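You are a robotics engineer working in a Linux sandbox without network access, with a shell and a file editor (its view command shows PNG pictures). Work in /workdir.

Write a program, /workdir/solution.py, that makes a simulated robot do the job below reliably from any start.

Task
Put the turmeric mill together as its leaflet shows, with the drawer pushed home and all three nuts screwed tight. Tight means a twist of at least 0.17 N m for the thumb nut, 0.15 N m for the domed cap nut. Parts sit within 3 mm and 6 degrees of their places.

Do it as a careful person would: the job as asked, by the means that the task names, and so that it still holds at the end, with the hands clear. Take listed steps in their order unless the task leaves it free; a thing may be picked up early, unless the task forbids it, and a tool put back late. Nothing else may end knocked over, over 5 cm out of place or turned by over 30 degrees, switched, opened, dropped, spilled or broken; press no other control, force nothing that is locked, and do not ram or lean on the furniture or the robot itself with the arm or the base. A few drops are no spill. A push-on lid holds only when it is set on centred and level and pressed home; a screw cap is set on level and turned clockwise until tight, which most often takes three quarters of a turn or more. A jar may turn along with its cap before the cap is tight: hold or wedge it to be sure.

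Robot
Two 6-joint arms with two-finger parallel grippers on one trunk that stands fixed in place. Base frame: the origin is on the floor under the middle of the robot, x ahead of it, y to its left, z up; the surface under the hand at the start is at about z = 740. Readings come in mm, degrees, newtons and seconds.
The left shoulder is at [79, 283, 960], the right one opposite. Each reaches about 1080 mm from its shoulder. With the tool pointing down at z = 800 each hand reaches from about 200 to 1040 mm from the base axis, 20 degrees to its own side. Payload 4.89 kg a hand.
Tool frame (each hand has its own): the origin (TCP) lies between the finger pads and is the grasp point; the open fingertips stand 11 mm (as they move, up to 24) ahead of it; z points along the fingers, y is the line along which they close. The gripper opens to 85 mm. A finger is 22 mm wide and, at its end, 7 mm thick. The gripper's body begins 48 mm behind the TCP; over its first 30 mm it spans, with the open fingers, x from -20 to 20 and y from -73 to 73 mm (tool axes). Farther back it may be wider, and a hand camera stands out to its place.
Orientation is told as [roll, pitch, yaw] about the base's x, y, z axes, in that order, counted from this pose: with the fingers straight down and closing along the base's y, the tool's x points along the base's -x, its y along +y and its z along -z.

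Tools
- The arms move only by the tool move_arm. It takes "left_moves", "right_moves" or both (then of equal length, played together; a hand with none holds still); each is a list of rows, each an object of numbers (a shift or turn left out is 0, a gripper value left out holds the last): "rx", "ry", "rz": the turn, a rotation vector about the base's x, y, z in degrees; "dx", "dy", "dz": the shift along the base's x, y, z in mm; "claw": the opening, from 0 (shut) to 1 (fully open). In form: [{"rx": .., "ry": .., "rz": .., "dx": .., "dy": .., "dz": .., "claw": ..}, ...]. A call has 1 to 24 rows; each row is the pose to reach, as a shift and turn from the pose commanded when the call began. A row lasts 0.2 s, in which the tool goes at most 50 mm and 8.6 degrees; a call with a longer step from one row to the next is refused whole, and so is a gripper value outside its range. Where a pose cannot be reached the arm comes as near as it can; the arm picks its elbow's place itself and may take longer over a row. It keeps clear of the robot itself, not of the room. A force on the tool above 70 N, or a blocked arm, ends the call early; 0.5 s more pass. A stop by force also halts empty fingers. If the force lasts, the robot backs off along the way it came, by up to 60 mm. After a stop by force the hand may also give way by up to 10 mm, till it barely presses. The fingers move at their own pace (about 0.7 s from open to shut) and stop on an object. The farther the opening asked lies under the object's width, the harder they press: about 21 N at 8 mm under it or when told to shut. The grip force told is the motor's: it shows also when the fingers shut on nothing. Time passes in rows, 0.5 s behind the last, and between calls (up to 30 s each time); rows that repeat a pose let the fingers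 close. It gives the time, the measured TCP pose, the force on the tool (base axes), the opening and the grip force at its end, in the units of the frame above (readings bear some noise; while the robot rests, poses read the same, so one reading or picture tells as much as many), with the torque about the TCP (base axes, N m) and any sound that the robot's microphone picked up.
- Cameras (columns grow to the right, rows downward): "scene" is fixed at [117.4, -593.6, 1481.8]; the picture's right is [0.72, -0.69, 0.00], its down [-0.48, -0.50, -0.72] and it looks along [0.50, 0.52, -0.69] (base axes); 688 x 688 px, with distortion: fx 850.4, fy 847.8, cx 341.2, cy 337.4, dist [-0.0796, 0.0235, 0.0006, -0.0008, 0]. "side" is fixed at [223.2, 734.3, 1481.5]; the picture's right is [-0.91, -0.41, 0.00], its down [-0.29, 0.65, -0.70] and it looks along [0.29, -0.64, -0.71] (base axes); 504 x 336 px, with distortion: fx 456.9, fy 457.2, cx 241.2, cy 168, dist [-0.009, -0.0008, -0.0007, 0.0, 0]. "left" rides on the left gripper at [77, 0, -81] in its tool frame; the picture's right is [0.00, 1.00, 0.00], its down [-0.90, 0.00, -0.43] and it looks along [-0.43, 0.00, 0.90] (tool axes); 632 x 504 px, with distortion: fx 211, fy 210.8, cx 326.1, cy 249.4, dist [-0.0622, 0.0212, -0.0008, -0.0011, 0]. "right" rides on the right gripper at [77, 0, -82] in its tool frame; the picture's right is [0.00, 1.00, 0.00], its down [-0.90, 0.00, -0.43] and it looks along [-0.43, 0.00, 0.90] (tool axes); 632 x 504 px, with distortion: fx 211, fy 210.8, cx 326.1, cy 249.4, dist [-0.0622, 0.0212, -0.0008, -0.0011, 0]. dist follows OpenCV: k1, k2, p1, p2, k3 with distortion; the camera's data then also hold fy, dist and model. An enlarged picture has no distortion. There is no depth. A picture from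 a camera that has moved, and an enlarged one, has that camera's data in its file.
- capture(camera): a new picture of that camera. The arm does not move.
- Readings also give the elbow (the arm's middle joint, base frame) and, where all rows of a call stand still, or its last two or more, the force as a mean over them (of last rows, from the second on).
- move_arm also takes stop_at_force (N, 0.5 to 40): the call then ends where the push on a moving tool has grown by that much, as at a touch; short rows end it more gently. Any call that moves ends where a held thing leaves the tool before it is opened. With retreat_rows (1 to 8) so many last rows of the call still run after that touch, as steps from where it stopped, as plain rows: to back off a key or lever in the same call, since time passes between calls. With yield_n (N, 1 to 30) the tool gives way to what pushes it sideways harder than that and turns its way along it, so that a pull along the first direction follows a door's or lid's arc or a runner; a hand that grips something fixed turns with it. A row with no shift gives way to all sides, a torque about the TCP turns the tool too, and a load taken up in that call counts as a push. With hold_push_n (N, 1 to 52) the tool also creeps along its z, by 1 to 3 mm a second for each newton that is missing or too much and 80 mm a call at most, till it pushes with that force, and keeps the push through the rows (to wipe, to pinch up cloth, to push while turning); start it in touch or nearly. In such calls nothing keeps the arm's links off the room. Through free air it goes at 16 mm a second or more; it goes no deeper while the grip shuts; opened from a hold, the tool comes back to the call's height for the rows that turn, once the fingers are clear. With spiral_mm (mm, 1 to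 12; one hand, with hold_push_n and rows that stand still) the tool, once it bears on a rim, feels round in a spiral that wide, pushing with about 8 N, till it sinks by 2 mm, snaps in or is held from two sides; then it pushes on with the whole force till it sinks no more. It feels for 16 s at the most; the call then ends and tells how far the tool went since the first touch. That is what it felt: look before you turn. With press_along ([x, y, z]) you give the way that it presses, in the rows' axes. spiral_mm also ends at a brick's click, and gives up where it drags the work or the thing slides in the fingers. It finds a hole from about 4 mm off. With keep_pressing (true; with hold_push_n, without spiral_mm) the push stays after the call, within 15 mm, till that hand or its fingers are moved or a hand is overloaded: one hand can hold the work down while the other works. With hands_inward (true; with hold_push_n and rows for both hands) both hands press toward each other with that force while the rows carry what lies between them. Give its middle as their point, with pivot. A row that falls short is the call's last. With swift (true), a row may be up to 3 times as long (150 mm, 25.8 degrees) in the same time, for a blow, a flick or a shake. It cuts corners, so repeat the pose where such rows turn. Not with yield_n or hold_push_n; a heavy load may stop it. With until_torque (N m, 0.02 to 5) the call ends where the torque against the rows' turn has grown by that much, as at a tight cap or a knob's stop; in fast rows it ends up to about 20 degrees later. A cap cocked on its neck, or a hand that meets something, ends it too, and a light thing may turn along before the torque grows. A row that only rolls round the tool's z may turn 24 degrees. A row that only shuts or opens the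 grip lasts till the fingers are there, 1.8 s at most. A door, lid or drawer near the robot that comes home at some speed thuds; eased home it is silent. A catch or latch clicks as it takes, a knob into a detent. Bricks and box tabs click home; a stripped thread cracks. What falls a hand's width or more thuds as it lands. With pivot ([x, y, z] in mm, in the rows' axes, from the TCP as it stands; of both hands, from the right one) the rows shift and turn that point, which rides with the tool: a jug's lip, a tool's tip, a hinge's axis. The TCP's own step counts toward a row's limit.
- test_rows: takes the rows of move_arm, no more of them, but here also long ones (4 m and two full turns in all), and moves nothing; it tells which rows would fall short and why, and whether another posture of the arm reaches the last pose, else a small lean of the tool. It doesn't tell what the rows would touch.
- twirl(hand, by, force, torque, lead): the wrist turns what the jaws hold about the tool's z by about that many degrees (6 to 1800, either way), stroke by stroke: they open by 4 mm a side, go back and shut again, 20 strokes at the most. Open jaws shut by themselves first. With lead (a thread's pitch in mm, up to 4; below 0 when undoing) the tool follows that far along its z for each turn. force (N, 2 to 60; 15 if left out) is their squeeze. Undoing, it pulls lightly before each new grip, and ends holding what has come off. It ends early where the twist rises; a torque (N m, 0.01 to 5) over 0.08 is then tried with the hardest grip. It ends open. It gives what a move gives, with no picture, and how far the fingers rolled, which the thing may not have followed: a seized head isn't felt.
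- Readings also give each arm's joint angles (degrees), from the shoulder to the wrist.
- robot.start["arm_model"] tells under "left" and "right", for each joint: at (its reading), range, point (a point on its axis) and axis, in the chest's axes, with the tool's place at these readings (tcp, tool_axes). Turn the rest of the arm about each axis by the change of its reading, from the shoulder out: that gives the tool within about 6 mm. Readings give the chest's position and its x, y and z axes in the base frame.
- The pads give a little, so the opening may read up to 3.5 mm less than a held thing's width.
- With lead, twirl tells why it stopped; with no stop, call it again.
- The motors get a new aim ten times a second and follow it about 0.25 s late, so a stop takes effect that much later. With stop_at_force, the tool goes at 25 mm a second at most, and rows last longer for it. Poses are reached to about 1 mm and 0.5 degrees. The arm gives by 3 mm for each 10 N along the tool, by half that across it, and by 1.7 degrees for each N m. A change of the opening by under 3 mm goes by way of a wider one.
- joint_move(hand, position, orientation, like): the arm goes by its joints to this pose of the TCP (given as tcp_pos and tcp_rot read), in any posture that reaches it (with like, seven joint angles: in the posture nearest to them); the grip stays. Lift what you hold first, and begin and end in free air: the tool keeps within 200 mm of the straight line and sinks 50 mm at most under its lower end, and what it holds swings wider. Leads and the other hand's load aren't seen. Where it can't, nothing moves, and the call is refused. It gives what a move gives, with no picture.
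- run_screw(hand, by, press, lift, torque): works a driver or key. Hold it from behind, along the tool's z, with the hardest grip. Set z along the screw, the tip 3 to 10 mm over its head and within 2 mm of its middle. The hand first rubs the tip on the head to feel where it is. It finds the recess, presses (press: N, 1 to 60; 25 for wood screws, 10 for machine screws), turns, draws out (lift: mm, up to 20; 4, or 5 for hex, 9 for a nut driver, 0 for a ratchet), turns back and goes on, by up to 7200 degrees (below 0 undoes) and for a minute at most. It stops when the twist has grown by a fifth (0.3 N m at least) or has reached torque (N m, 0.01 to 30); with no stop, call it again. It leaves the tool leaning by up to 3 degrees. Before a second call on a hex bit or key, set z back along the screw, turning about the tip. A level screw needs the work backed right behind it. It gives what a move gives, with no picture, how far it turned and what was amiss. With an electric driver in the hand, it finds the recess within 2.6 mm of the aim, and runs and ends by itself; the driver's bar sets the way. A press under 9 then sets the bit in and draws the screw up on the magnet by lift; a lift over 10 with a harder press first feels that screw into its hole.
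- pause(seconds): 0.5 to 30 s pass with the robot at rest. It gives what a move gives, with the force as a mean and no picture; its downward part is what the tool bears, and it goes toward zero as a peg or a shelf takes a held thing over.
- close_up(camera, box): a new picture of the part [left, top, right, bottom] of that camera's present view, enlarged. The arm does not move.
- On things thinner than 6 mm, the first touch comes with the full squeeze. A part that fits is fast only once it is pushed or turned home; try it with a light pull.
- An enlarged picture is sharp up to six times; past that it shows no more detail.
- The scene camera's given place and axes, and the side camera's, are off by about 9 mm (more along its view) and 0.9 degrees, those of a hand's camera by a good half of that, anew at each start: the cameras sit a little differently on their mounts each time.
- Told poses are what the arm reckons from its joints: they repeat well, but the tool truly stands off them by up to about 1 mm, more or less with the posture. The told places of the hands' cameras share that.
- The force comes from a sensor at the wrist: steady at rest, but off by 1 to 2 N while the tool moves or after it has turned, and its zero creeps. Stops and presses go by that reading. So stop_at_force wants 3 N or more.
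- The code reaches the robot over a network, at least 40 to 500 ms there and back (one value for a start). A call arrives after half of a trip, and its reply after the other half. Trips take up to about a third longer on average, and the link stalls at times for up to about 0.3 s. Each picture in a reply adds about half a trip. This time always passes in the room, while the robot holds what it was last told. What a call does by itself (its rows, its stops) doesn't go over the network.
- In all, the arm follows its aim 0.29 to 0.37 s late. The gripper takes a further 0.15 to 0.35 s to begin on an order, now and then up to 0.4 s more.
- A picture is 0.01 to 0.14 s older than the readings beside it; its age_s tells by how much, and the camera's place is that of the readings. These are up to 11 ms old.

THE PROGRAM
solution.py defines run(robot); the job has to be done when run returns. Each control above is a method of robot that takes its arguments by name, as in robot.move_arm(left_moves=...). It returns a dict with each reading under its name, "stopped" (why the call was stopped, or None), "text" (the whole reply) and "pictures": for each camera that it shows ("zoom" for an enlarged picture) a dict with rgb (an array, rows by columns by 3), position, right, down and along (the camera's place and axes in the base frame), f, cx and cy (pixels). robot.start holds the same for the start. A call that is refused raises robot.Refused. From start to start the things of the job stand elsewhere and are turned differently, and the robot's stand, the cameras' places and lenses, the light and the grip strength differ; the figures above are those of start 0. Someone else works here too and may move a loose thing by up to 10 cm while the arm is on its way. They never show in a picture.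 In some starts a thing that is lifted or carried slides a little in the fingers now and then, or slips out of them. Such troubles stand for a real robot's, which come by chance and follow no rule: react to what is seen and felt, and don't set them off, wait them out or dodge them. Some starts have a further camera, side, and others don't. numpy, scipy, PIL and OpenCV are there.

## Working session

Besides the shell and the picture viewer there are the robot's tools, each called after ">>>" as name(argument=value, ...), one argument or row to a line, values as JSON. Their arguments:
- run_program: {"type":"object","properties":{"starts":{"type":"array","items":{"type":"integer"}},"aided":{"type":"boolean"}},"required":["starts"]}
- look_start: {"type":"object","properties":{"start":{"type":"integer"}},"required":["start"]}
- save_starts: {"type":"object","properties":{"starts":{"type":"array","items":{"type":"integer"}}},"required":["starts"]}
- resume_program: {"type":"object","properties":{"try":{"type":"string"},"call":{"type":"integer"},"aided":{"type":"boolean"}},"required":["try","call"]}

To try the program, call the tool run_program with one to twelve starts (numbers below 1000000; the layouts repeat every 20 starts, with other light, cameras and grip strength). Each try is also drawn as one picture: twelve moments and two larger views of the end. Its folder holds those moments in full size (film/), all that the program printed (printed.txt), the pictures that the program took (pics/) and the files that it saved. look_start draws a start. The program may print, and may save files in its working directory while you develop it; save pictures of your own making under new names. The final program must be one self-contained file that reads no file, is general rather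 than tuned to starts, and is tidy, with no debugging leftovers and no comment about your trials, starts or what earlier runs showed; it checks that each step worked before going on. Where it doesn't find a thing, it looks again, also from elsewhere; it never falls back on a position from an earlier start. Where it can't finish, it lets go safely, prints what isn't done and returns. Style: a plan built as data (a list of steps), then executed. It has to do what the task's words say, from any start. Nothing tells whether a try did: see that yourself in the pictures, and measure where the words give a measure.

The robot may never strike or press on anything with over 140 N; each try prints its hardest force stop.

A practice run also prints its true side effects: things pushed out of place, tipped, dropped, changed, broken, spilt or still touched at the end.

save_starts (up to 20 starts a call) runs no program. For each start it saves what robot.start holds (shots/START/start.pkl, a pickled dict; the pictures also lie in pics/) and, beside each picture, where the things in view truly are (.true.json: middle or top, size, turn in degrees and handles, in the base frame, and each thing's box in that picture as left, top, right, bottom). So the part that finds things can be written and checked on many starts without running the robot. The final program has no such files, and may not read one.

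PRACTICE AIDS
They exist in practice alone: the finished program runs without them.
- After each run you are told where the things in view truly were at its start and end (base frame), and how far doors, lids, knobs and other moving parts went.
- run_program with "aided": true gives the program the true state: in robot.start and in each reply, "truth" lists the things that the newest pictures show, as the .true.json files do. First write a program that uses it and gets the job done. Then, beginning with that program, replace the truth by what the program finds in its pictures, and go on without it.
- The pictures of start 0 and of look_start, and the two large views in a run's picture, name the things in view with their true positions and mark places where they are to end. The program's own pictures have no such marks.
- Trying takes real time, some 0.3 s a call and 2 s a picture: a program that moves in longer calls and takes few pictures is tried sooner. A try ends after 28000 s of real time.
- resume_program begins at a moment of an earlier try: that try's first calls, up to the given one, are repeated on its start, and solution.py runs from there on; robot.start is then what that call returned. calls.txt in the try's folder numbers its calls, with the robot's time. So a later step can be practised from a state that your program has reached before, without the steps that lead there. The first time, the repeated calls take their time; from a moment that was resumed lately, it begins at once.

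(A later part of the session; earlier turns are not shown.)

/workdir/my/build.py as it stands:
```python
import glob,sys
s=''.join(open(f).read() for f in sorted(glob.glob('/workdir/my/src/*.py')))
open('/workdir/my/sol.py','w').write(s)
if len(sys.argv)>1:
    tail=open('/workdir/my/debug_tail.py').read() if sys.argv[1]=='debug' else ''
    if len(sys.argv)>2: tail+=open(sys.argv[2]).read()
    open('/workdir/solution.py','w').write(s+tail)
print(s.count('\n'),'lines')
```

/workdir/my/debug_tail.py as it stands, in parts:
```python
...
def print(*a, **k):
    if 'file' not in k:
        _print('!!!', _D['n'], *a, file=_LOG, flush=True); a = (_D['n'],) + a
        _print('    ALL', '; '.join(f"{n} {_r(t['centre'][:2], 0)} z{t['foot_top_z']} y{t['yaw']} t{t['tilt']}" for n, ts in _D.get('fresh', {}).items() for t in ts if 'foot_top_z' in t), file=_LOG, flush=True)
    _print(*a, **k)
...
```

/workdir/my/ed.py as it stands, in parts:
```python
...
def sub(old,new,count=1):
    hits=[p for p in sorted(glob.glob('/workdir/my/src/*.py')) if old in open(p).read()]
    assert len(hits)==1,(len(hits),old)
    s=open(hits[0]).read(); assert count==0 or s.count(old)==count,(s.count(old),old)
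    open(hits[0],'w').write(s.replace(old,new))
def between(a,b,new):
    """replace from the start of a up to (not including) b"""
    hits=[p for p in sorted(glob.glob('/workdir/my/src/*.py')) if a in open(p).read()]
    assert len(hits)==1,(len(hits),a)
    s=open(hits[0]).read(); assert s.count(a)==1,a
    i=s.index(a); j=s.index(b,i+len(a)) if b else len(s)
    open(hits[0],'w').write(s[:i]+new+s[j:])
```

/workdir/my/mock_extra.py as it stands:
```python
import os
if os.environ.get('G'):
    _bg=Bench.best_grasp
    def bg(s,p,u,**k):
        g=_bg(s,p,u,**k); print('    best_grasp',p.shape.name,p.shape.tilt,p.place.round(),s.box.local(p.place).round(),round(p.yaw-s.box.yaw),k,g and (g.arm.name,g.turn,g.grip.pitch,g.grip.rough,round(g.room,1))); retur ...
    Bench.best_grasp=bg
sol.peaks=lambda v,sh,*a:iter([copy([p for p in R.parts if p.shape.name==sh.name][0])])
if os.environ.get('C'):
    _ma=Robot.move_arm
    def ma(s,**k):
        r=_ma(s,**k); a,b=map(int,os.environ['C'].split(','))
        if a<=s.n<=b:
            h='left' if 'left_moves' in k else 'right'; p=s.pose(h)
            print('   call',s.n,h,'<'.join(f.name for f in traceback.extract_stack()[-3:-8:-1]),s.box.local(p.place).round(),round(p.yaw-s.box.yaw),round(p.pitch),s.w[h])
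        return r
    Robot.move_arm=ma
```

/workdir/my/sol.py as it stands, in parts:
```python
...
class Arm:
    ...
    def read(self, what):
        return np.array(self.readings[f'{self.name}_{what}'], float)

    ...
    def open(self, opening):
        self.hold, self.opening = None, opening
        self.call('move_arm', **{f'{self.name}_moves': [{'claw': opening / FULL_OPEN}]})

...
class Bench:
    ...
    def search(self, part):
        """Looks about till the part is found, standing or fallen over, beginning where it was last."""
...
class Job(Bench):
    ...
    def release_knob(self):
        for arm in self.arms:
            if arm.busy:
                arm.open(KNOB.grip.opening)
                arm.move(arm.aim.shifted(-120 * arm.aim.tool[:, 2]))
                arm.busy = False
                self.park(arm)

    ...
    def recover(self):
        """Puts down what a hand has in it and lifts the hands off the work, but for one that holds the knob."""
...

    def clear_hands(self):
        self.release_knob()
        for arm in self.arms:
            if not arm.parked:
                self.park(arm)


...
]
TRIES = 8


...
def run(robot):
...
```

```bash
cd /workdir/my; cat mock.py; cat debug_tail.py; cat mkresume.py
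```

```text
"""kinematic mock: python3 mock.py [-v] starts..."""
import os,sys,pickle,time,traceback,numpy as np
import sol
from sol import *
from lay import truth
SH={'mill box':BOX,'mill drawer':DRAWER,'ring burr':RING,'burr shaft':SHAFT,'mill hopper':HOPPER,'thumb nut':THUMB_NUT,'hopper lid':LID,'grind collar':COLLAR,'mill crank':CRANK,'domed cap nut':CAP_NUT}
def tpart(t):
    sh=SH[t['name']]; p=at_height(t['centre'],t['foot_top_z'][0]); y=t['yaw']
    if sh is CRANK: p=p-38.5*heading(y)
    if sh is HOPPER: y+=45
    return Part(sh,p,y)
FLOOR={'drawer':12,'ring burr':60,'burr shaft':60,'hopper':78,'thumb nut':88,'lid':123,'collar':149,'crank':163,'cap nut':179}
class Refused(Exception): pass
V='-v' in sys.argv
class Robot:
    Refused=Refused
    def __init__(s,n):
        s.start=pickle.load(open(f'/workdir/shots/{n}/start.pkl','rb')); s.r={k:v for k,v in s.start.items() if k not in('pictures','arm_model')}
        T=truth(n); s.parts=[tpart(t) for t in T if t['name'] in SH]; s.box=[p for p in s.parts if p.shape is BOX][0]
        cl=[np.zeros((0,3))]
        for t in T:
            if t['name'] not in SH and t.get('size'):
                w,h,z=t['size']; P=slab(-w/2,w/2,-h/2,h/2,z,10)
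                if 'leaf' in t['name']: P[:,2]=np.minimum(z,10+(P[:,1]+h/2)*2.6)
                if 'turnt' in t['name']: P=disc(106,20,step=10)
                cl.append(moved(P,spin(t['yaw']),at_height(t['centre'],740)))
        s.clutter=np.vstack(cl); s.clock=0; s.n=0; s.held={'left':None,'right':None}; s.turns={}; s.worst={}; s.step=''; s.picks=0; s.tq=0; s.carried=0; s.rng=np.random.default_rng(n+int(os.environ.get('SEED',0))); s.drops={k:s.rng.uniform(20,250) for k in os.environ.get('DROP','').split(',')}
        s.pos={h:np.array(s.r[h+'_tcp_pos']) for h in s.held}; s.rot={h:Rotation.from_euler('xyz',s.r[h+'_tcp_rot'],degrees=True) for h in s.held}; s.yaw={h:0. for h in s.held}; s.w={h:85. for h in s.held}
    def pose(s,h): return Pose(s.pos[h],s.yaw[h],-s.rot[h].as_euler('xyz',degrees=True)[1])
    def reply(s,stopped=None):
        r={'stopped':stopped,'text':'','clock':s.clock}
        for h in s.held:
            r[h+'_tcp_pos']=list(s.pos[h]); r[h+'_tcp_rot']=list(s.rot[h].as_euler('xyz',degrees=True)); r[h+'_width']=s.w[h]
            r[h+'_joint angles']=[0,0,0,0,0,0,s.yaw[h]*(1 if h=='left' else -1)]; r[h+'_ft_torque']=[0,0,s.tq if s.held[h] else 0]; r[h+'_contact_force']=[0,0,0]; r[h+'_gripper_force']=21
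        return r
    def floor(s,p):
        l=s.box.local(p.place)
        if p.shape is DRAWER: return 752 if abs(l[0])<5 and -100<l[1]<0 else 740
        if max(abs(l[:2]))<70: return 740+FLOOR[p.shape.name]-s.down(p)
        return 740
    def down(s,p): return min(6,s.turns.get(p,0)/360*(1 if p.shape is THUMB_NUT else .6))
    def note(s,key,v):
        if v<s.worst.get(key,(99,))[0]: s.worst[key]=(round(v,1),s.n)
    def grip(s,h,c):
        if c>0 or s.w[h]==0:
            if c*85>s.w[h]+.5 and s.held[h]:
                p=s.held[h].part; p.place[2]=s.floor(p); s.held[h]=None
                if V: print('   release',p.shape.name,p.place.round(),round(p.yaw))
            if not s.held[h]: s.w[h]=c*85
            return
        if s.held[h]: return
        for p in s.parts:
            if p.shape.grip and min(np.linalg.norm(p.point(*g.spot)-s.pos[h]) for g in p.shape.grips+p.shape.rough_grips)<9:
                s.carried=0
                s.w[h]=p.shape.grip.width; s.held[h]=Hold.of(p,s.pose(h)); s.picks+=s.floor(p)==740
                if V: print('   grip',h,p.shape.name,p.place.round(),'yaw',round(s.yaw[h]))
                return
            if p.shape is CRANK and np.linalg.norm(p.point(76,0,27)-s.pos[h])<20: s.w[h]=23.7; return
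        s.w[h]=0
    def move_arm(s,left_moves=None,right_moves=None,stop_at_force=None,until_torque=None,**kw):
        s.n+=1; s.clock+=.8
        M={h:m for h,m in(('left',left_moves),('right',right_moves)) if m}
        p0=dict(s.pos); r0=dict(s.rot); N=len(list(M.values())[0]); assert 1<=N<=24
        for i in range(N):
            for h,m in M.items():
                row=m[i]; d=np.array([row.get(k,0) for k in('dx','dy','dz')]); rv=np.array([row.get(k,0) for k in('rx','ry','rz')])
                if 'claw' in row: assert 0<=row['claw']<=1
                p=p0[h]+d; R=Rotation.from_rotvec(rv,degrees=True)*r0[h]; dp=np.linalg.norm(p-s.pos[h]); dr=(R*s.rot[h].inv()).as_rotvec(degrees=True)
                roll=dp<1e-6 and np.linalg.norm(dr[:2])<.3
                if dp>50 or np.linalg.norm(dr)>(24 if roll else 8.6): raise Refused(f'step {dp} {dr}')
                s.clock+=max(.2,dp/25 if stop_at_force else 0)
                old=s.yaw[h]; s.pos[h]=p; s.rot[h]=R; s.yaw[h]+=wrap(R.as_euler('xyz',degrees=True)[2]-s.yaw[h])
                if 'claw' in row: s.grip(h,row['claw'])
                A=JOB.arms[h=='right']; st,az,tw=A.posture(s.pose(h)); s.note(f'stretch',st); s.note('twist',175-abs(s.yaw[h]-az) if abs(s.pose(h).pitch)<1 else 175-abs(tw))
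                H=s.held[h]; skip=[]
                if H and H.part.shape.tilt and s.pose(h).pitch<H.pitch-10 and not (A.hold and A.hold.rough):
                    T=H.tipped(); H.part.shape=T.part.shape; H=s.held[h]=replace(T,part=H.part)
                if H and not roll: s.carried+=dp
                if H and H.part.shape.name in s.drops and s.carried>s.drops[H.part.shape.name]:
                    pt=H.part; del s.drops[pt.shape.name]; pt.shape=s.rng.choice(pt.shape.rests[1:] or pt.shape.rests); pt.yaw=s.rng.uniform(-180,180)
                    ob=np.vstack([s.clutter]+[q.world(q.shape.solid) for q in s.parts if q is not pt])
                    for k in range(500):
                        pt.place=at_height(s.pos[h]+s.rng.normal(size=3)*60,740)
                        if clearance(pt.world(pt.shape.solid*[1,1,0]),ob)>3 and pt.place[0]>250: break
                    print('   drop',pt.shape.name,pt.shape.tilt,pt.place.round(),round(pt.yaw))
                    s.held[h]=None; s.w[h]=0; return s.reply('the held thing left the tool')
                if H:
                    q=H.part_at(s.pose(h)); pt=H.part; skip=[pt]
                    if pt.shape in(THUMB_NUT,CAP_NUT) and s.floor(pt)>800 and roll and until_torque:
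                        s.turns[pt]=s.turns.get(pt,0)+old-s.yaw[h]; pt.place[2]=s.floor(pt); s.held[h]=Hold.of(pt,s.pose(h))
                        if s.down(pt)>=6: return s.reply('the torque grew by the amount asked')
                    else:
                        s.tq=0.3*(pt.shape in(THUMB_NUT,CAP_NUT) and s.down(pt)>=6)
                        if pt.shape is CAP_NUT and s.down(pt)>=6 and not any(a.busy for a in JOB.arms):
                            [c for c in s.parts if c.shape is CRANK][0].yaw+=s.yaw[h]-old
                        pt.place,pt.yaw=q.place,q.yaw
                    f=s.floor(pt)
                    f+=2*(abs(H.pitch)>35)
                    if pt.place[2]<f-.01 and stop_at_force and d[2]<0:
                        s.pos[h]=s.pos[h]+UP*(f-pt.place[2]); pt.place[2]=f; return s.reply('the force on the tool changed')
                elif s.w[h]==0:
                    D=[c for c in s.parts if c.shape is DRAWER][0]; l=s.box.local(s.pos[h]); ld=s.box.local(D.place); skip=[D]
                    if l[2]<60 and abs(l[0])<10 and l[1]+67>ld[1]:
                        D.place=s.box.point(0,min(l[1]+67,-31),12)
                        if l[1]+67>-31: s.pos[h]=s.box.point(l[0],-98,l[2]); return s.reply('the force')
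                po=s.pose(h); hp=A.hull(po,s.w[h])
                for q in s.parts:
                    if q not in skip and gap(q.place,po.place)<260 and not(q.shape.grip and (gap(q.point(*q.shape.grip.spot),po.place)<5 or abs(po.pitch)>5 and gap(q.place,po.place)<30)):
                        if not (q.shape is CRANK and q.place[2]>800): s.note(f'{s.step[:14]}|hand-{q.shape.name}',clearance(hp,q.world(q.shape.solid)))
                        if H and s.floor(H.part)==740 and not(H.part.shape is DRAWER and q is s.box) and not (H.part.place[2]>800 and max(abs(s.box.local(q.place)[:2]))<70 and max(abs(s.box.local(H.part.place)[:2]))<70): s.note(f'{s.step[:14]}|held-{q.shape.name}',clearance(H.part.world(H.part.shape.solid*[1,1,0]),q.world(q.shape.solid)))
                s.note(f'{s.step[:14]}|hand-clutter',clearance(hp,s.clutter)); s.note('hand-table',hp[:,2].min()-740+4)
                o='left' if h=='right' else 'right'; oo=s.pose(o)
                if np.linalg.norm(oo.place-po.place)<400: s.note(f'{s.step[:14]}|hand-hand',cKDTree(moved(hand_points(round(s.w[o])),oo.tool,oo.place)).query(hp)[0].min())
        return s.reply()
    def close_up(s,camera,box):
        s.n+=1; s.clock+=.4; assert box[2]>box[0]>=0 and box[3]>box[1]>=0 and box[2]<=632 and box[3]<=504,box
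        ax=s.pose(camera).tool@CAMERA_AXES
        return {'stopped':None,'text':'','pictures':{'zoom':dict(rgb=np.zeros((504,632,3),np.uint8),f=400,cx=316,cy=252,right=ax[:,0],down=ax[:,1],along=ax[:,2])}}
    def pause(s,seconds): s.n+=1; s.clock+=seconds; return s.reply()
def copy(p): return Part(p.shape,p.place.copy(),p.yaw,0.9,0.9)
def measure(view,guess,mask,slack=3):
    p=min([p for p in R.parts if p.shape.name==guess.shape.name],key=lambda p:gap(p.place,guess.place)); q=copy(p); q.place[2]=guess.place[2]
    q.yaw=guess.yaw+wrap(p.yaw-guess.yaw,p.shape.period) if p.shape.period else guess.yaw
    if p.shape.tilt!=guess.shape.tilt or gap(p.place,guess.place)>slack*1.4 or abs(p.place[2]-guess.place[2])>4: q=copy(guess); q.score=q.clarity=0.05
    return q
def find_part(views,shape,others,base,near=None,reach=None):
    for p in R.parts:
        if p.shape is shape and inview(views,p) and not any(o.shape is shape and gap(o.place,p.place)<5 for o in others): return copy(p)
def inview(views,p): return len(views)>1 or gap(views[0].camera()[0]+50*heading(bearing(-views[0].tool[:,0])),p.place)<230
def unknown(shape,others): return [p for p in R.parts if p.shape.name==shape.name and not any(o.shape.name==shape.name and gap(o.place,p.place)<5 for o in others)]
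sol.find_strays=lambda view,shape,others,base:[p.place+[4,3,0] for p in unknown(shape,others) if inview([view],p)]
sol.find_resting=lambda view,shape,near,others,*a:next((copy(p) for p in unknown(shape,others) if gap(p.place,near)<20),None)
sol.measure=measure; sol.find_part=find_part; sol.find_box=lambda *a:Part(BOX,R.box.place.copy(),wrap(R.box.yaw,90),.9)
sol.calibrate=lambda *a:(np.zeros(6),sol.find_box()); sol.support=lambda *a:(1,1); sol.map_clutter=lambda *a:R.clutter
sol.opening_contrast=lambda v,f:1. if abs(wrap(f.yaw-R.box.yaw))<10 else 0
sol.View.unhidden=lambda *a:None
exec(open('/workdir/my/mock_extra.py').read())
_att=sol.attempt
def att(job,name,*a):
    global JOB
    JOB=job; R.step=name; c=R.clock; t=time.process_time(); ok=_att(job,name,*a)
    if V: print(f'{name}: {R.clock-c:.0f}s cpu {time.process_time()-t:.1f} call {R.n}')
    return ok
sol.attempt=att
for n in [int(a) for a in sys.argv[1:] if a!='-v']:
    R=Robot(n); t=time.process_time(); print('==',n,end=' ')
    try: sol.run(R)
    except Exception: traceback.print_exc()
    print(f'   clock {R.clock:.0f} calls {R.n} picks {R.picks} cpu {time.process_time()-t:.0f}',{k:v for k,v in R.worst.items() if v[0]<4})


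# ======================================================================= DEBUG (not in the final file)
import pickle as _pk, sys as _sys, time as _time, io as _io, base64 as _b64, traceback as _tb
_LOG = open('log.txt', 'w'); _D = dict(n=0, truth={}, fresh={}, views=[], stop=None, resume=None, clock=0, inner=0, step='')
_NAMES = {'box': 'mill box', 'drawer': 'mill drawer', 'hopper': 'mill hopper', 'lid': 'hopper lid', 'collar': 'grind collar', 'crank': 'mill crank', 'cap nut': 'domed cap nut'}
def _log(*a):
    print(*a, file=_LOG, flush=True)
def _r(v, k=1):
    return np.round(np.asarray(v, float), k).tolist()
def _where():
    f, out = _sys._getframe(2), []
    while f:
        if f.f_code.co_name not in ('call', 'attempt', '_attempt', 'run', '_run', '<module>', '<genexpr>', 'wrapped') and 'Pose' in f.f_globals:
            out.append(f.f_code.co_name)
        f = f.f_back
    return '<'.join(out[:4])
class _Proxy:
    def __init__(s, robot):
        s._r, s.start, s.Refused = robot, robot.start, robot.Refused
    def __getattr__(s, name):
        def wrapped(**kw):
            where = _where()
            try:
                r = getattr(s._r, name)(**kw)
            except s.Refused as e:
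                _log('REFUSED', name, where, e); raise
            _D['n'] += 1; _D['clock'] = r.get('clock', _D['clock'])
            if 'truth' in r:
                fresh = {}
                for t in r['truth']: fresh.setdefault(t['name'], []).append(t)
                _D['truth'].update(fresh); _D['fresh'] = fresh
            hands = [h for h in ('left', 'right') if h + '_moves' in kw or kw.get('hand') == h] or (['left', 'right'] if name == 'pause' else [])
            if name == 'close_up' or name == 'capture':
                _log(_D['n'], name, kw, where)
            for h in hands:
                rows = kw.get(h + '_moves', [])
                extra = [l[:110] for l in r['text'].split('\n') if not l.startswith(('left_', 'right_', 'clock', 'chest', 'left j', 'right j'))]
                _log(_D['n'], r['clock'], h[0], where, len(rows), {k: v for k, v in kw.items() if not k.endswith('moves')} or '', r[h + '_tcp_pos'], r[h + '_tcp_rot'], 'F', r[h + '_contact_force'], 'T', r[h + '_ft_torque'], 'w', r[h + '_width'], r[h + '_gripper_force'], 'STOP' if r['stopped'] else '', extra or '')
                arm = _D.get('job') and _D['job'].arms[h == 'right']
                if arm and arm.hold and 'truth' in r:
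                    e = _truth(arm.hold.part_at(Pose(np.array(r[h + '_tcp_pos']), r[h + '_tcp_rot'][2])))
                    if e: _log('      held', e)
                if 'truth' in r and _D['step'].startswith(('screw', 'point', 'put the crank')) and 'roll' in where or 'hand_over' in where:
                    names = ['thumb nut'] if 'thumb' in _D['step'] else ['burr shaft', 'mill crank', 'domed cap nut']
                    _log('      T', ' | '.join(f"{t['name'][-5:]} {t['yaw']:.0f} z{t['foot_top_z'][0]:.0f} t{t['tilt']}" for n in names for t in _D['fresh'].get(n, [])))
            return r
        return wrapped
def _truth(part):
    ts = _D.get('fresh', {}).get(_NAMES.get(part.shape.name, part.shape.name))
    if not ts: return ''
    def foot(t):
        p = at_height(t['centre'], t['foot_top_z'][0]) - (38.5 * heading(t['yaw']) if part.shape is CRANK else 0)
        return p, t
    p, t = min(map(foot, ts), key=lambda o: gap(o[0], part.place))
    dy = wrap(part.yaw - t['yaw'] - 45 * (part.shape is HOPPER), part.shape.period) if part.shape.period else 0
    return f"ERR {_r(part.place - p)} yaw {dy:.1f} tilt {t['tilt']}"
def _wrap(name, show):
    inner = globals()[name]
    def wrapped(*a, **k):
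        _D['inner'] += 1
        try: out = inner(*a, **k)
        finally: _D['inner'] -= 1
        if not _D['inner']: _log('   ', name, show(a, out))
        return out
    globals()[name] = wrapped
def _part(p):
    return 'None' if p is None else f'{p.shape.name} {_r(p.place)} yaw {p.yaw:.1f} score {p.score:.2f} {_truth(p)}'
def _keep(view, what):
    _D['views'].append((view.number, {k: v for k, v in vars(view).items() if k in ('focal', 'middle', 'tool', 'tcp', 'opening')}, view.mount.copy(), what))
_wrap('measure', lambda a, o: (_keep(a[0], (a[1].shape.name, a[1].place.copy(), a[1].yaw, _where())), f'{_part(o)} moved {_r(o.place - a[1].place)} {o.yaw - a[1].yaw:.1f}')[1])
_wrap('find_part', lambda a, o: a[1].name + ' -> ' + _part(o))
_wrap('find_resting', lambda a, o: f'view {a[0].number} {a[1].name} -> tilt {o and o.shape.tilt} ' + _part(o))
_wrap('find_box', lambda a, o: _part(o))
_wrap('calibrate', lambda a, o: f'{_r(o[0], 2)} {_part(o[1])}')
_wrap('opening_contrast', lambda a, o: f'{a[1].yaw:.0f} {o:.2f} {_truth(a[1])}')
_view = Arm.view
def _v(self, window):
    v = _view(self, window); v.number = _D['n']; _keep(v, (self.name, _D.get('fresh'))); return v
Arm.view = _v
def _constants():
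    named = {k: v for k, v in globals().items() if isinstance(v, Shape)}
    for i, step in enumerate(PLAN):
        for j, a in enumerate(step[2:]):
            named[f'{step[0]}/{j}'] = a
            if hasattr(a, 'seat'): named[f'{step[0]}/{j}s'] = a.seat
    return named
def _dump(job):
    names = {id(v): k for k, v in _constants().items()}
    class P(_pk.Pickler):
        def persistent_id(s, o):
            if isinstance(o, _Proxy): return 'robot'
            if isinstance(o, View) or (isinstance(o, dict) and ('rgb' in o or 'pictures' in o)): return 'none'
            if isinstance(o, type) and o.__module__ == __name__: return 'class ' + o.__name__
            return names.get(id(o))
    b = _io.BytesIO(); P(b).dump(job); return b.getvalue()
def _load(data, robot):
    named = _constants()
    class U(_pk.Unpickler):
        def persistent_load(s, k):
            return robot if k == 'robot' else None if k == 'none' else globals()[k[6:]] if k.startswith('class ') else named[k]
    return U(_io.BytesIO(data)).load()
_attempt0 = attempt
class _End(BaseException): pass
def _attempt(job, name, *a):
    _D['job'] = job; _D['step'] = name; action = a[0]
    def traced(*b):
        try: return action(*b)
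        except Trouble: raise
        except Exception:
            _log(_tb.format_exc()); raise
    a = (traced,) + a[1:]
    if name == _D['stop']: raise _End()
    _log(f'### {name} @call {_D["n"]} clock {_D["clock"]} cpu {_time.process_time():.0f}')
    try: open(f'state_{_D["n"]}_{name.replace(" ", "_")}.pkl', 'wb').write(_dump(job))
    except Exception as e: _log('no state', repr(e))
    try: return _attempt0(job, name, *a)
    finally: _pk.dump(_D['views'], open('views.pkl', 'wb'))
attempt = _attempt
_print = print
def print(*a, **k):
    if 'file' not in k:
        _print('!!!', _D['n'], *a, file=_LOG, flush=True); a = (_D['n'],) + a
        _print('    ALL', '; '.join(f"{n} {_r(t['centre'][:2], 0)} z{t['foot_top_z']} y{t['yaw']} t{t['tilt']}" for n, ts in _D.get('fresh', {}).items() for t in ts if 'foot_top_z' in t), file=_LOG, flush=True)
    _print(*a, **k)
_run, _Job = run, Job
def run(robot):
    global Job, PLAN
    robot = _Proxy(robot)
    if _D['resume']:
        _D['n'], name, data, lens = _D['resume']
        job = _load(_b64.b64decode(data), robot)
        readings = dict(robot.start)
        for arm in job.arms:
            arm.readings = {**readings} if arm is job.arms[0] else job.arms[0].readings
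            arm.lens = dict(lens[arm.name], rgb=np.zeros((504, 632, 3)))
        job.views = []
        k = [s[0] for s in PLAN].index(name)
        _keepc = _constants(); globals()['_constants'] = lambda: _keepc
        PLAN = PLAN[k:]
        Job = lambda robot: job
        if 'left_tcp_pos' not in readings: job.arms[0].call('pause', seconds=0.5)
    try: _run(robot)
    except _End: print('ended early')
    except Exception:
        _log(_tb.format_exc()); print(_tb.format_exc()[-500:])
    _log('END clock', _D['clock'], 'cpu', _time.process_time())
"""python3 mkresume.py RUN 'step words' [extra.py] -> builds solution.py for resume_program; prints call number"""
import sys,glob,base64,json,os,re
run,words=sys.argv[1:3]
f=[f for f in glob.glob(f'/workdir/runs/{run}/state_*.pkl') if words.replace(' ','_') in f][0]
n,name=re.match(r'state_(\d+)_(.*)\.pkl',os.path.basename(f)).groups()
lens={h:dict(f=211,cx=326.1,cy=249.4) for h in('left','right')}
st=run.split('start')[1]
for h in lens:
    for d in sorted(glob.glob(f'/workdir/runs/*_start{st}')):
        if os.path.exists(f'{d}/pics/000_{h}.json'):
            j=json.load(open(f'{d}/pics/000_{h}.json')); lens[h]={k:j[k] for k in('f','cx','cy')}; break
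s=f"\n_D['resume']=({n},{name.replace('_',' ')!r},{base64.b64encode(open(f,'rb').read()).decode()!r},{lens})\n"
if len(sys.argv)>3: s+=open(sys.argv[3]).read()
open('/workdir/my/x_resume.py','w').write(s); os.system('python3 /workdir/my/build.py debug /workdir/my/x_resume.py'); print('try',run,'call',n)
```

```bash
cd /workdir/my; cat ed.py; ls /workdir/runs | tr '\n' ' '; python3 - <<'E'
import glob,re,numpy as np
for f in sorted(glob.glob('/workdir/runs/01[789]_*/log.txt')):
    L=open(f).read().split('\n')
    box=None
    for i,l in enumerate(L):
        m=re.search(r'calibrate .* box \[([-\d.]+), ([-\d.]+)',l)
        if m: box=np.array([float(m[1]),float(m[2])])
        if l.startswith('!!!') and 'slipped out' in l:
            rows=[x for x in L[:i] if re.match(r'\d+ [\d.]+ [lr] ',x)]
            def pos(x): return np.array(eval(re.search(r'\[[-\d., ]+\]',x)[0]))
            k=len(rows)-1
            while 'shut' not in rows[k].split()[3]: k-=1
            p0,p1=pos(rows[k]),pos(rows[-1])
            print(f.split('/')[3],l.split('the ')[-2][:12],'calls after shut',len(rows)-1-k,'t',round(float(rows[-1].split()[1])-float(rows[k].split()[1]),1),'moved',np.hypot(*(p1-p0)[:2]).round(),'z',round(p1[2]-740),'box dist',np.hypot(*(p1[:2]-box)).round(), 'from',np.hypot(*(p0[:2]-box)).round(),rows[-1].split()[3][:40])
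E
```

```text
import glob
def sub(old,new,count=1):
    hits=[p for p in sorted(glob.glob('/workdir/my/src/*.py')) if old in open(p).read()]
    assert len(hits)==1,(len(hits),old)
    s=open(hits[0]).read(); assert count==0 or s.count(old)==count,(s.count(old),old)
    open(hits[0],'w').write(s.replace(old,new))
def between(a,b,new):
    """replace from the start of a up to (not including) b"""
    hits=[p for p in sorted(glob.glob('/workdir/my/src/*.py')) if a in open(p).read()]
    assert len(hits)==1,(len(hits),a)
    s=open(hits[0]).read(); assert s.count(a)==1,a
    i=s.index(a); j=s.index(b,i+len(a)) if b else len(s)
    open(hits[0],'w').write(s[:i]+new+s[j:])
002_start0 003_start0 004_start0 005_start0 006_start0 007_start0 008_start0 009_start0 010_start0 011_start0 012_start0 013_start0 014_start1 014_start10 014_start13 014_start15 014_start17 014_start18 014_start5 014_start8 015_start0 015_start1 015_start10 015_start15 016_start10 016_start13 016_start16 016_start2 016_start3 016_start6 017_start1 017_start10 017_start11 017_start12 017_start13 017_start17 017_start3 017_start4 017_start5 017_start7 017_start8 017_start9 018_start0 018_start1 018_start10 018_start11 018_start16 018_start2 018_start3 018_start5 018_start6 018_start8 019_start20 019_start22 019_start25 019_start26 019_start27 019_start28 019_start32 019_start34 019_start35 019_start36 019_start38 019_start39 017_start10 collar has s calls after shut 1 t 2.8 moved 57.0 z 50 box dist 251.0 from 193.0 move<travel<set_down<clear_way
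017_start10 ring burr ha calls after shut 1 t 3.0 moved 249.0 z 146 box dist 127.0 from 376.0 move<travel<insert<fit
017_start12 thumb nut ha calls after shut 1 t 2.4 moved 26.0 z 201 box dist 195.0 from 220.0 move<travel<insert<tighten
017_start17 ring burr ha calls after shut 1 t 2.5 moved 109.0 z 154 box dist 69.0 from 178.0 move<travel<insert<fit
017_start3 burr shaft h calls after shut 1 t 2.1 moved 33.0 z 203 box dist 119.0 from 152.0 move<travel<insert<fit
017_start5 thumb nut ha calls after shut 1 t 2.4 moved 3.0 z 171 box dist 178.0 from 181.0 move<travel<insert<tighten
017_start5 cap nut has  calls after shut 1 t 3.7 moved 192.0 z 229 box dist 73.0 from 265.0 move<travel<insert<tighten
017_start7 crank has sl calls after shut 1 t 2.0 moved 0.0 z 225 box dist 248.0 from 248.0 move<travel<insert<fit_crank
017_start7 crank has sl calls after shut 1 t 3.4 moved 61.0 z 228 box dist 188.0 from 249.0 move<travel<insert<fit_crank
017_start7 cap nut has  calls after shut 1 t 2.3 moved 5.0 z 230 box dist 128.0 from 133.0 move<travel<insert<tighten
017_start8 burr shaft h calls after shut 1 t 2.0 moved 56.0 z 199 box dist 99.0 from 156.0 move<travel<insert<fit
017_start9 drawer has s calls after shut 5 t 14.6 moved 287.0 z 57 box dist 145.0 from 169.0 move<insert_drawer<traced
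018_start10 cap nut has  calls after shut 1 t 3.6 moved 10.0 z 53 box dist 182.0 from 193.0 move<travel<set_down<_tip_over
018_start10 cap nut has  calls after shut 1 t 2.4 moved 1.0 z 83 box dist 158.0 from 158.0 move<travel<set_down<_tip_over
018_start8 ring burr ha calls after shut 1 t 4.8 moved 15.0 z 91 box dist 184.0 from 177.0 move<travel<set_down<_tip_over
019_start20 burr shaft h calls after shut 1 t 2.0 moved 29.0 z 199 box dist 183.0 from 212.0 move<travel<insert<fit
019_start20 thumb nut ha calls after shut 1 t 3.1 moved 125.0 z 171 box dist 106.0 from 212.0 move<travel<insert<tighten
019_start20 thumb nut ha calls after shut 1 t 2.2 moved 9.0 z 177 box dist 188.0 from 196.0 move<travel<insert<tighten
019_start20 crank has sl calls after shut 1 t 2.9 moved 20.0 z 229 box dist 182.0 from 201.0 move<travel<insert<fit_crank
019_start22 cap nut has  calls after shut 2 t 4.0 moved 58.0 z 45 box dist 171.0 from 145.0 move<set_down<clear_way<insert_drawer
019_start22 crank has sl calls after shut 1 t 2.8 moved 32.0 z 227 box dist 195.0 from 227.0 move<travel<insert<fit_crank
019_start22 crank has sl calls after shut 1 t 2.3 moved 5.0 z 227 box dist 171.0 from 176.0 move<travel<insert<fit_crank
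019_start22 crank has sl calls after shut 1 t 2.1 moved 0.0 z 225 box dist 157.0 from 156.0 move<travel<insert<fit_crank
019_start25 crank has sl calls after shut 1 t 2.3 moved 5.0 z 43 box dist 218.0 from 214.0 move<travel<set_down<clear_way
019_start25 crank has sl calls after shut 1 t 5.7 moved 23.0 z 48 box dist 234.0 from 213.0 move<travel<set_down<clear_way
019_start25 burr shaft h calls after shut 1 t 2.1 moved 54.0 z 200 box dist 140.0 from 195.0 move<travel<insert<fit
019_start39 thumb nut ha calls after shut 1 t 2.4 moved 93.0 z 176 box dist 194.0 from 282.0 move<travel<insert<tighten
```

```bash
cd /workdir/my; python3 - <<'E'
from ed import *
between("TRIES = 8\n","def run(robot):",'''TRIES, SEARCHES = 14, 3


def attempt(job, name, action, *arguments):
    """Does one step, backing off and trying again after trouble. Tells whether it is done."""
    troubles = []
    while len(troubles) < TRIES and sum(isinstance(trouble, Missing) for trouble in troubles) < SEARCHES:
        try:
            if troubles:
                job.recover()
            action(job, *arguments)
            return True
        except Exception as trouble:
            print(f'Could not {name}: {trouble}.')
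            troubles.append(trouble)
    return False


''')
sub('''    def clear_hands(self):
        self.release_knob()
''','''    def clear_hands(self):
        self.recover()
        self.release_knob()
''')
E
python3 build.py; DROP='crank,cap nut' python3 mock.py 3 9 2>&1 | cut -c1-200; python3 build.py debug
```

```text
1929 lines
== 3    drop cap nut 120 [403. -82. 740.] 30
Could not slide the drawer in: the cap nut has slipped out of the fingers.
   drop crank 79 [763. -14. 740.] -122
Could not put the crank on: the crank has slipped out of the fingers.
The mill is put together.
   clock 828 calls 424 picks 18 cpu 11 {'hand-table': (np.float64(3.0), 272), 'screw the firs|hand-hopper': (3.5, 158), 'screw the seco|hand-hopper': (3.5, 227), 'put the crank |hand-collar': (3.7, 35
== 9    drop crank 79 [ 708. -110.  740.] 100
Could not put the crank on: the crank has slipped out of the fingers.
   drop cap nut 150 [ 618. -246.  740.] -5
Could not screw the cap nut tight: the cap nut has slipped out of the fingers.
The mill is put together.
   clock 775 calls 402 picks 16 cpu 9 {'screw the firs|hand-hopper': (3.5, 146), 'screw the seco|hand-hopper': (3.5, 214), 'put the crank |hand-collar': (3.5, 291), 'put the crank |hand-crank': (3.7, 
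1929 lines
```

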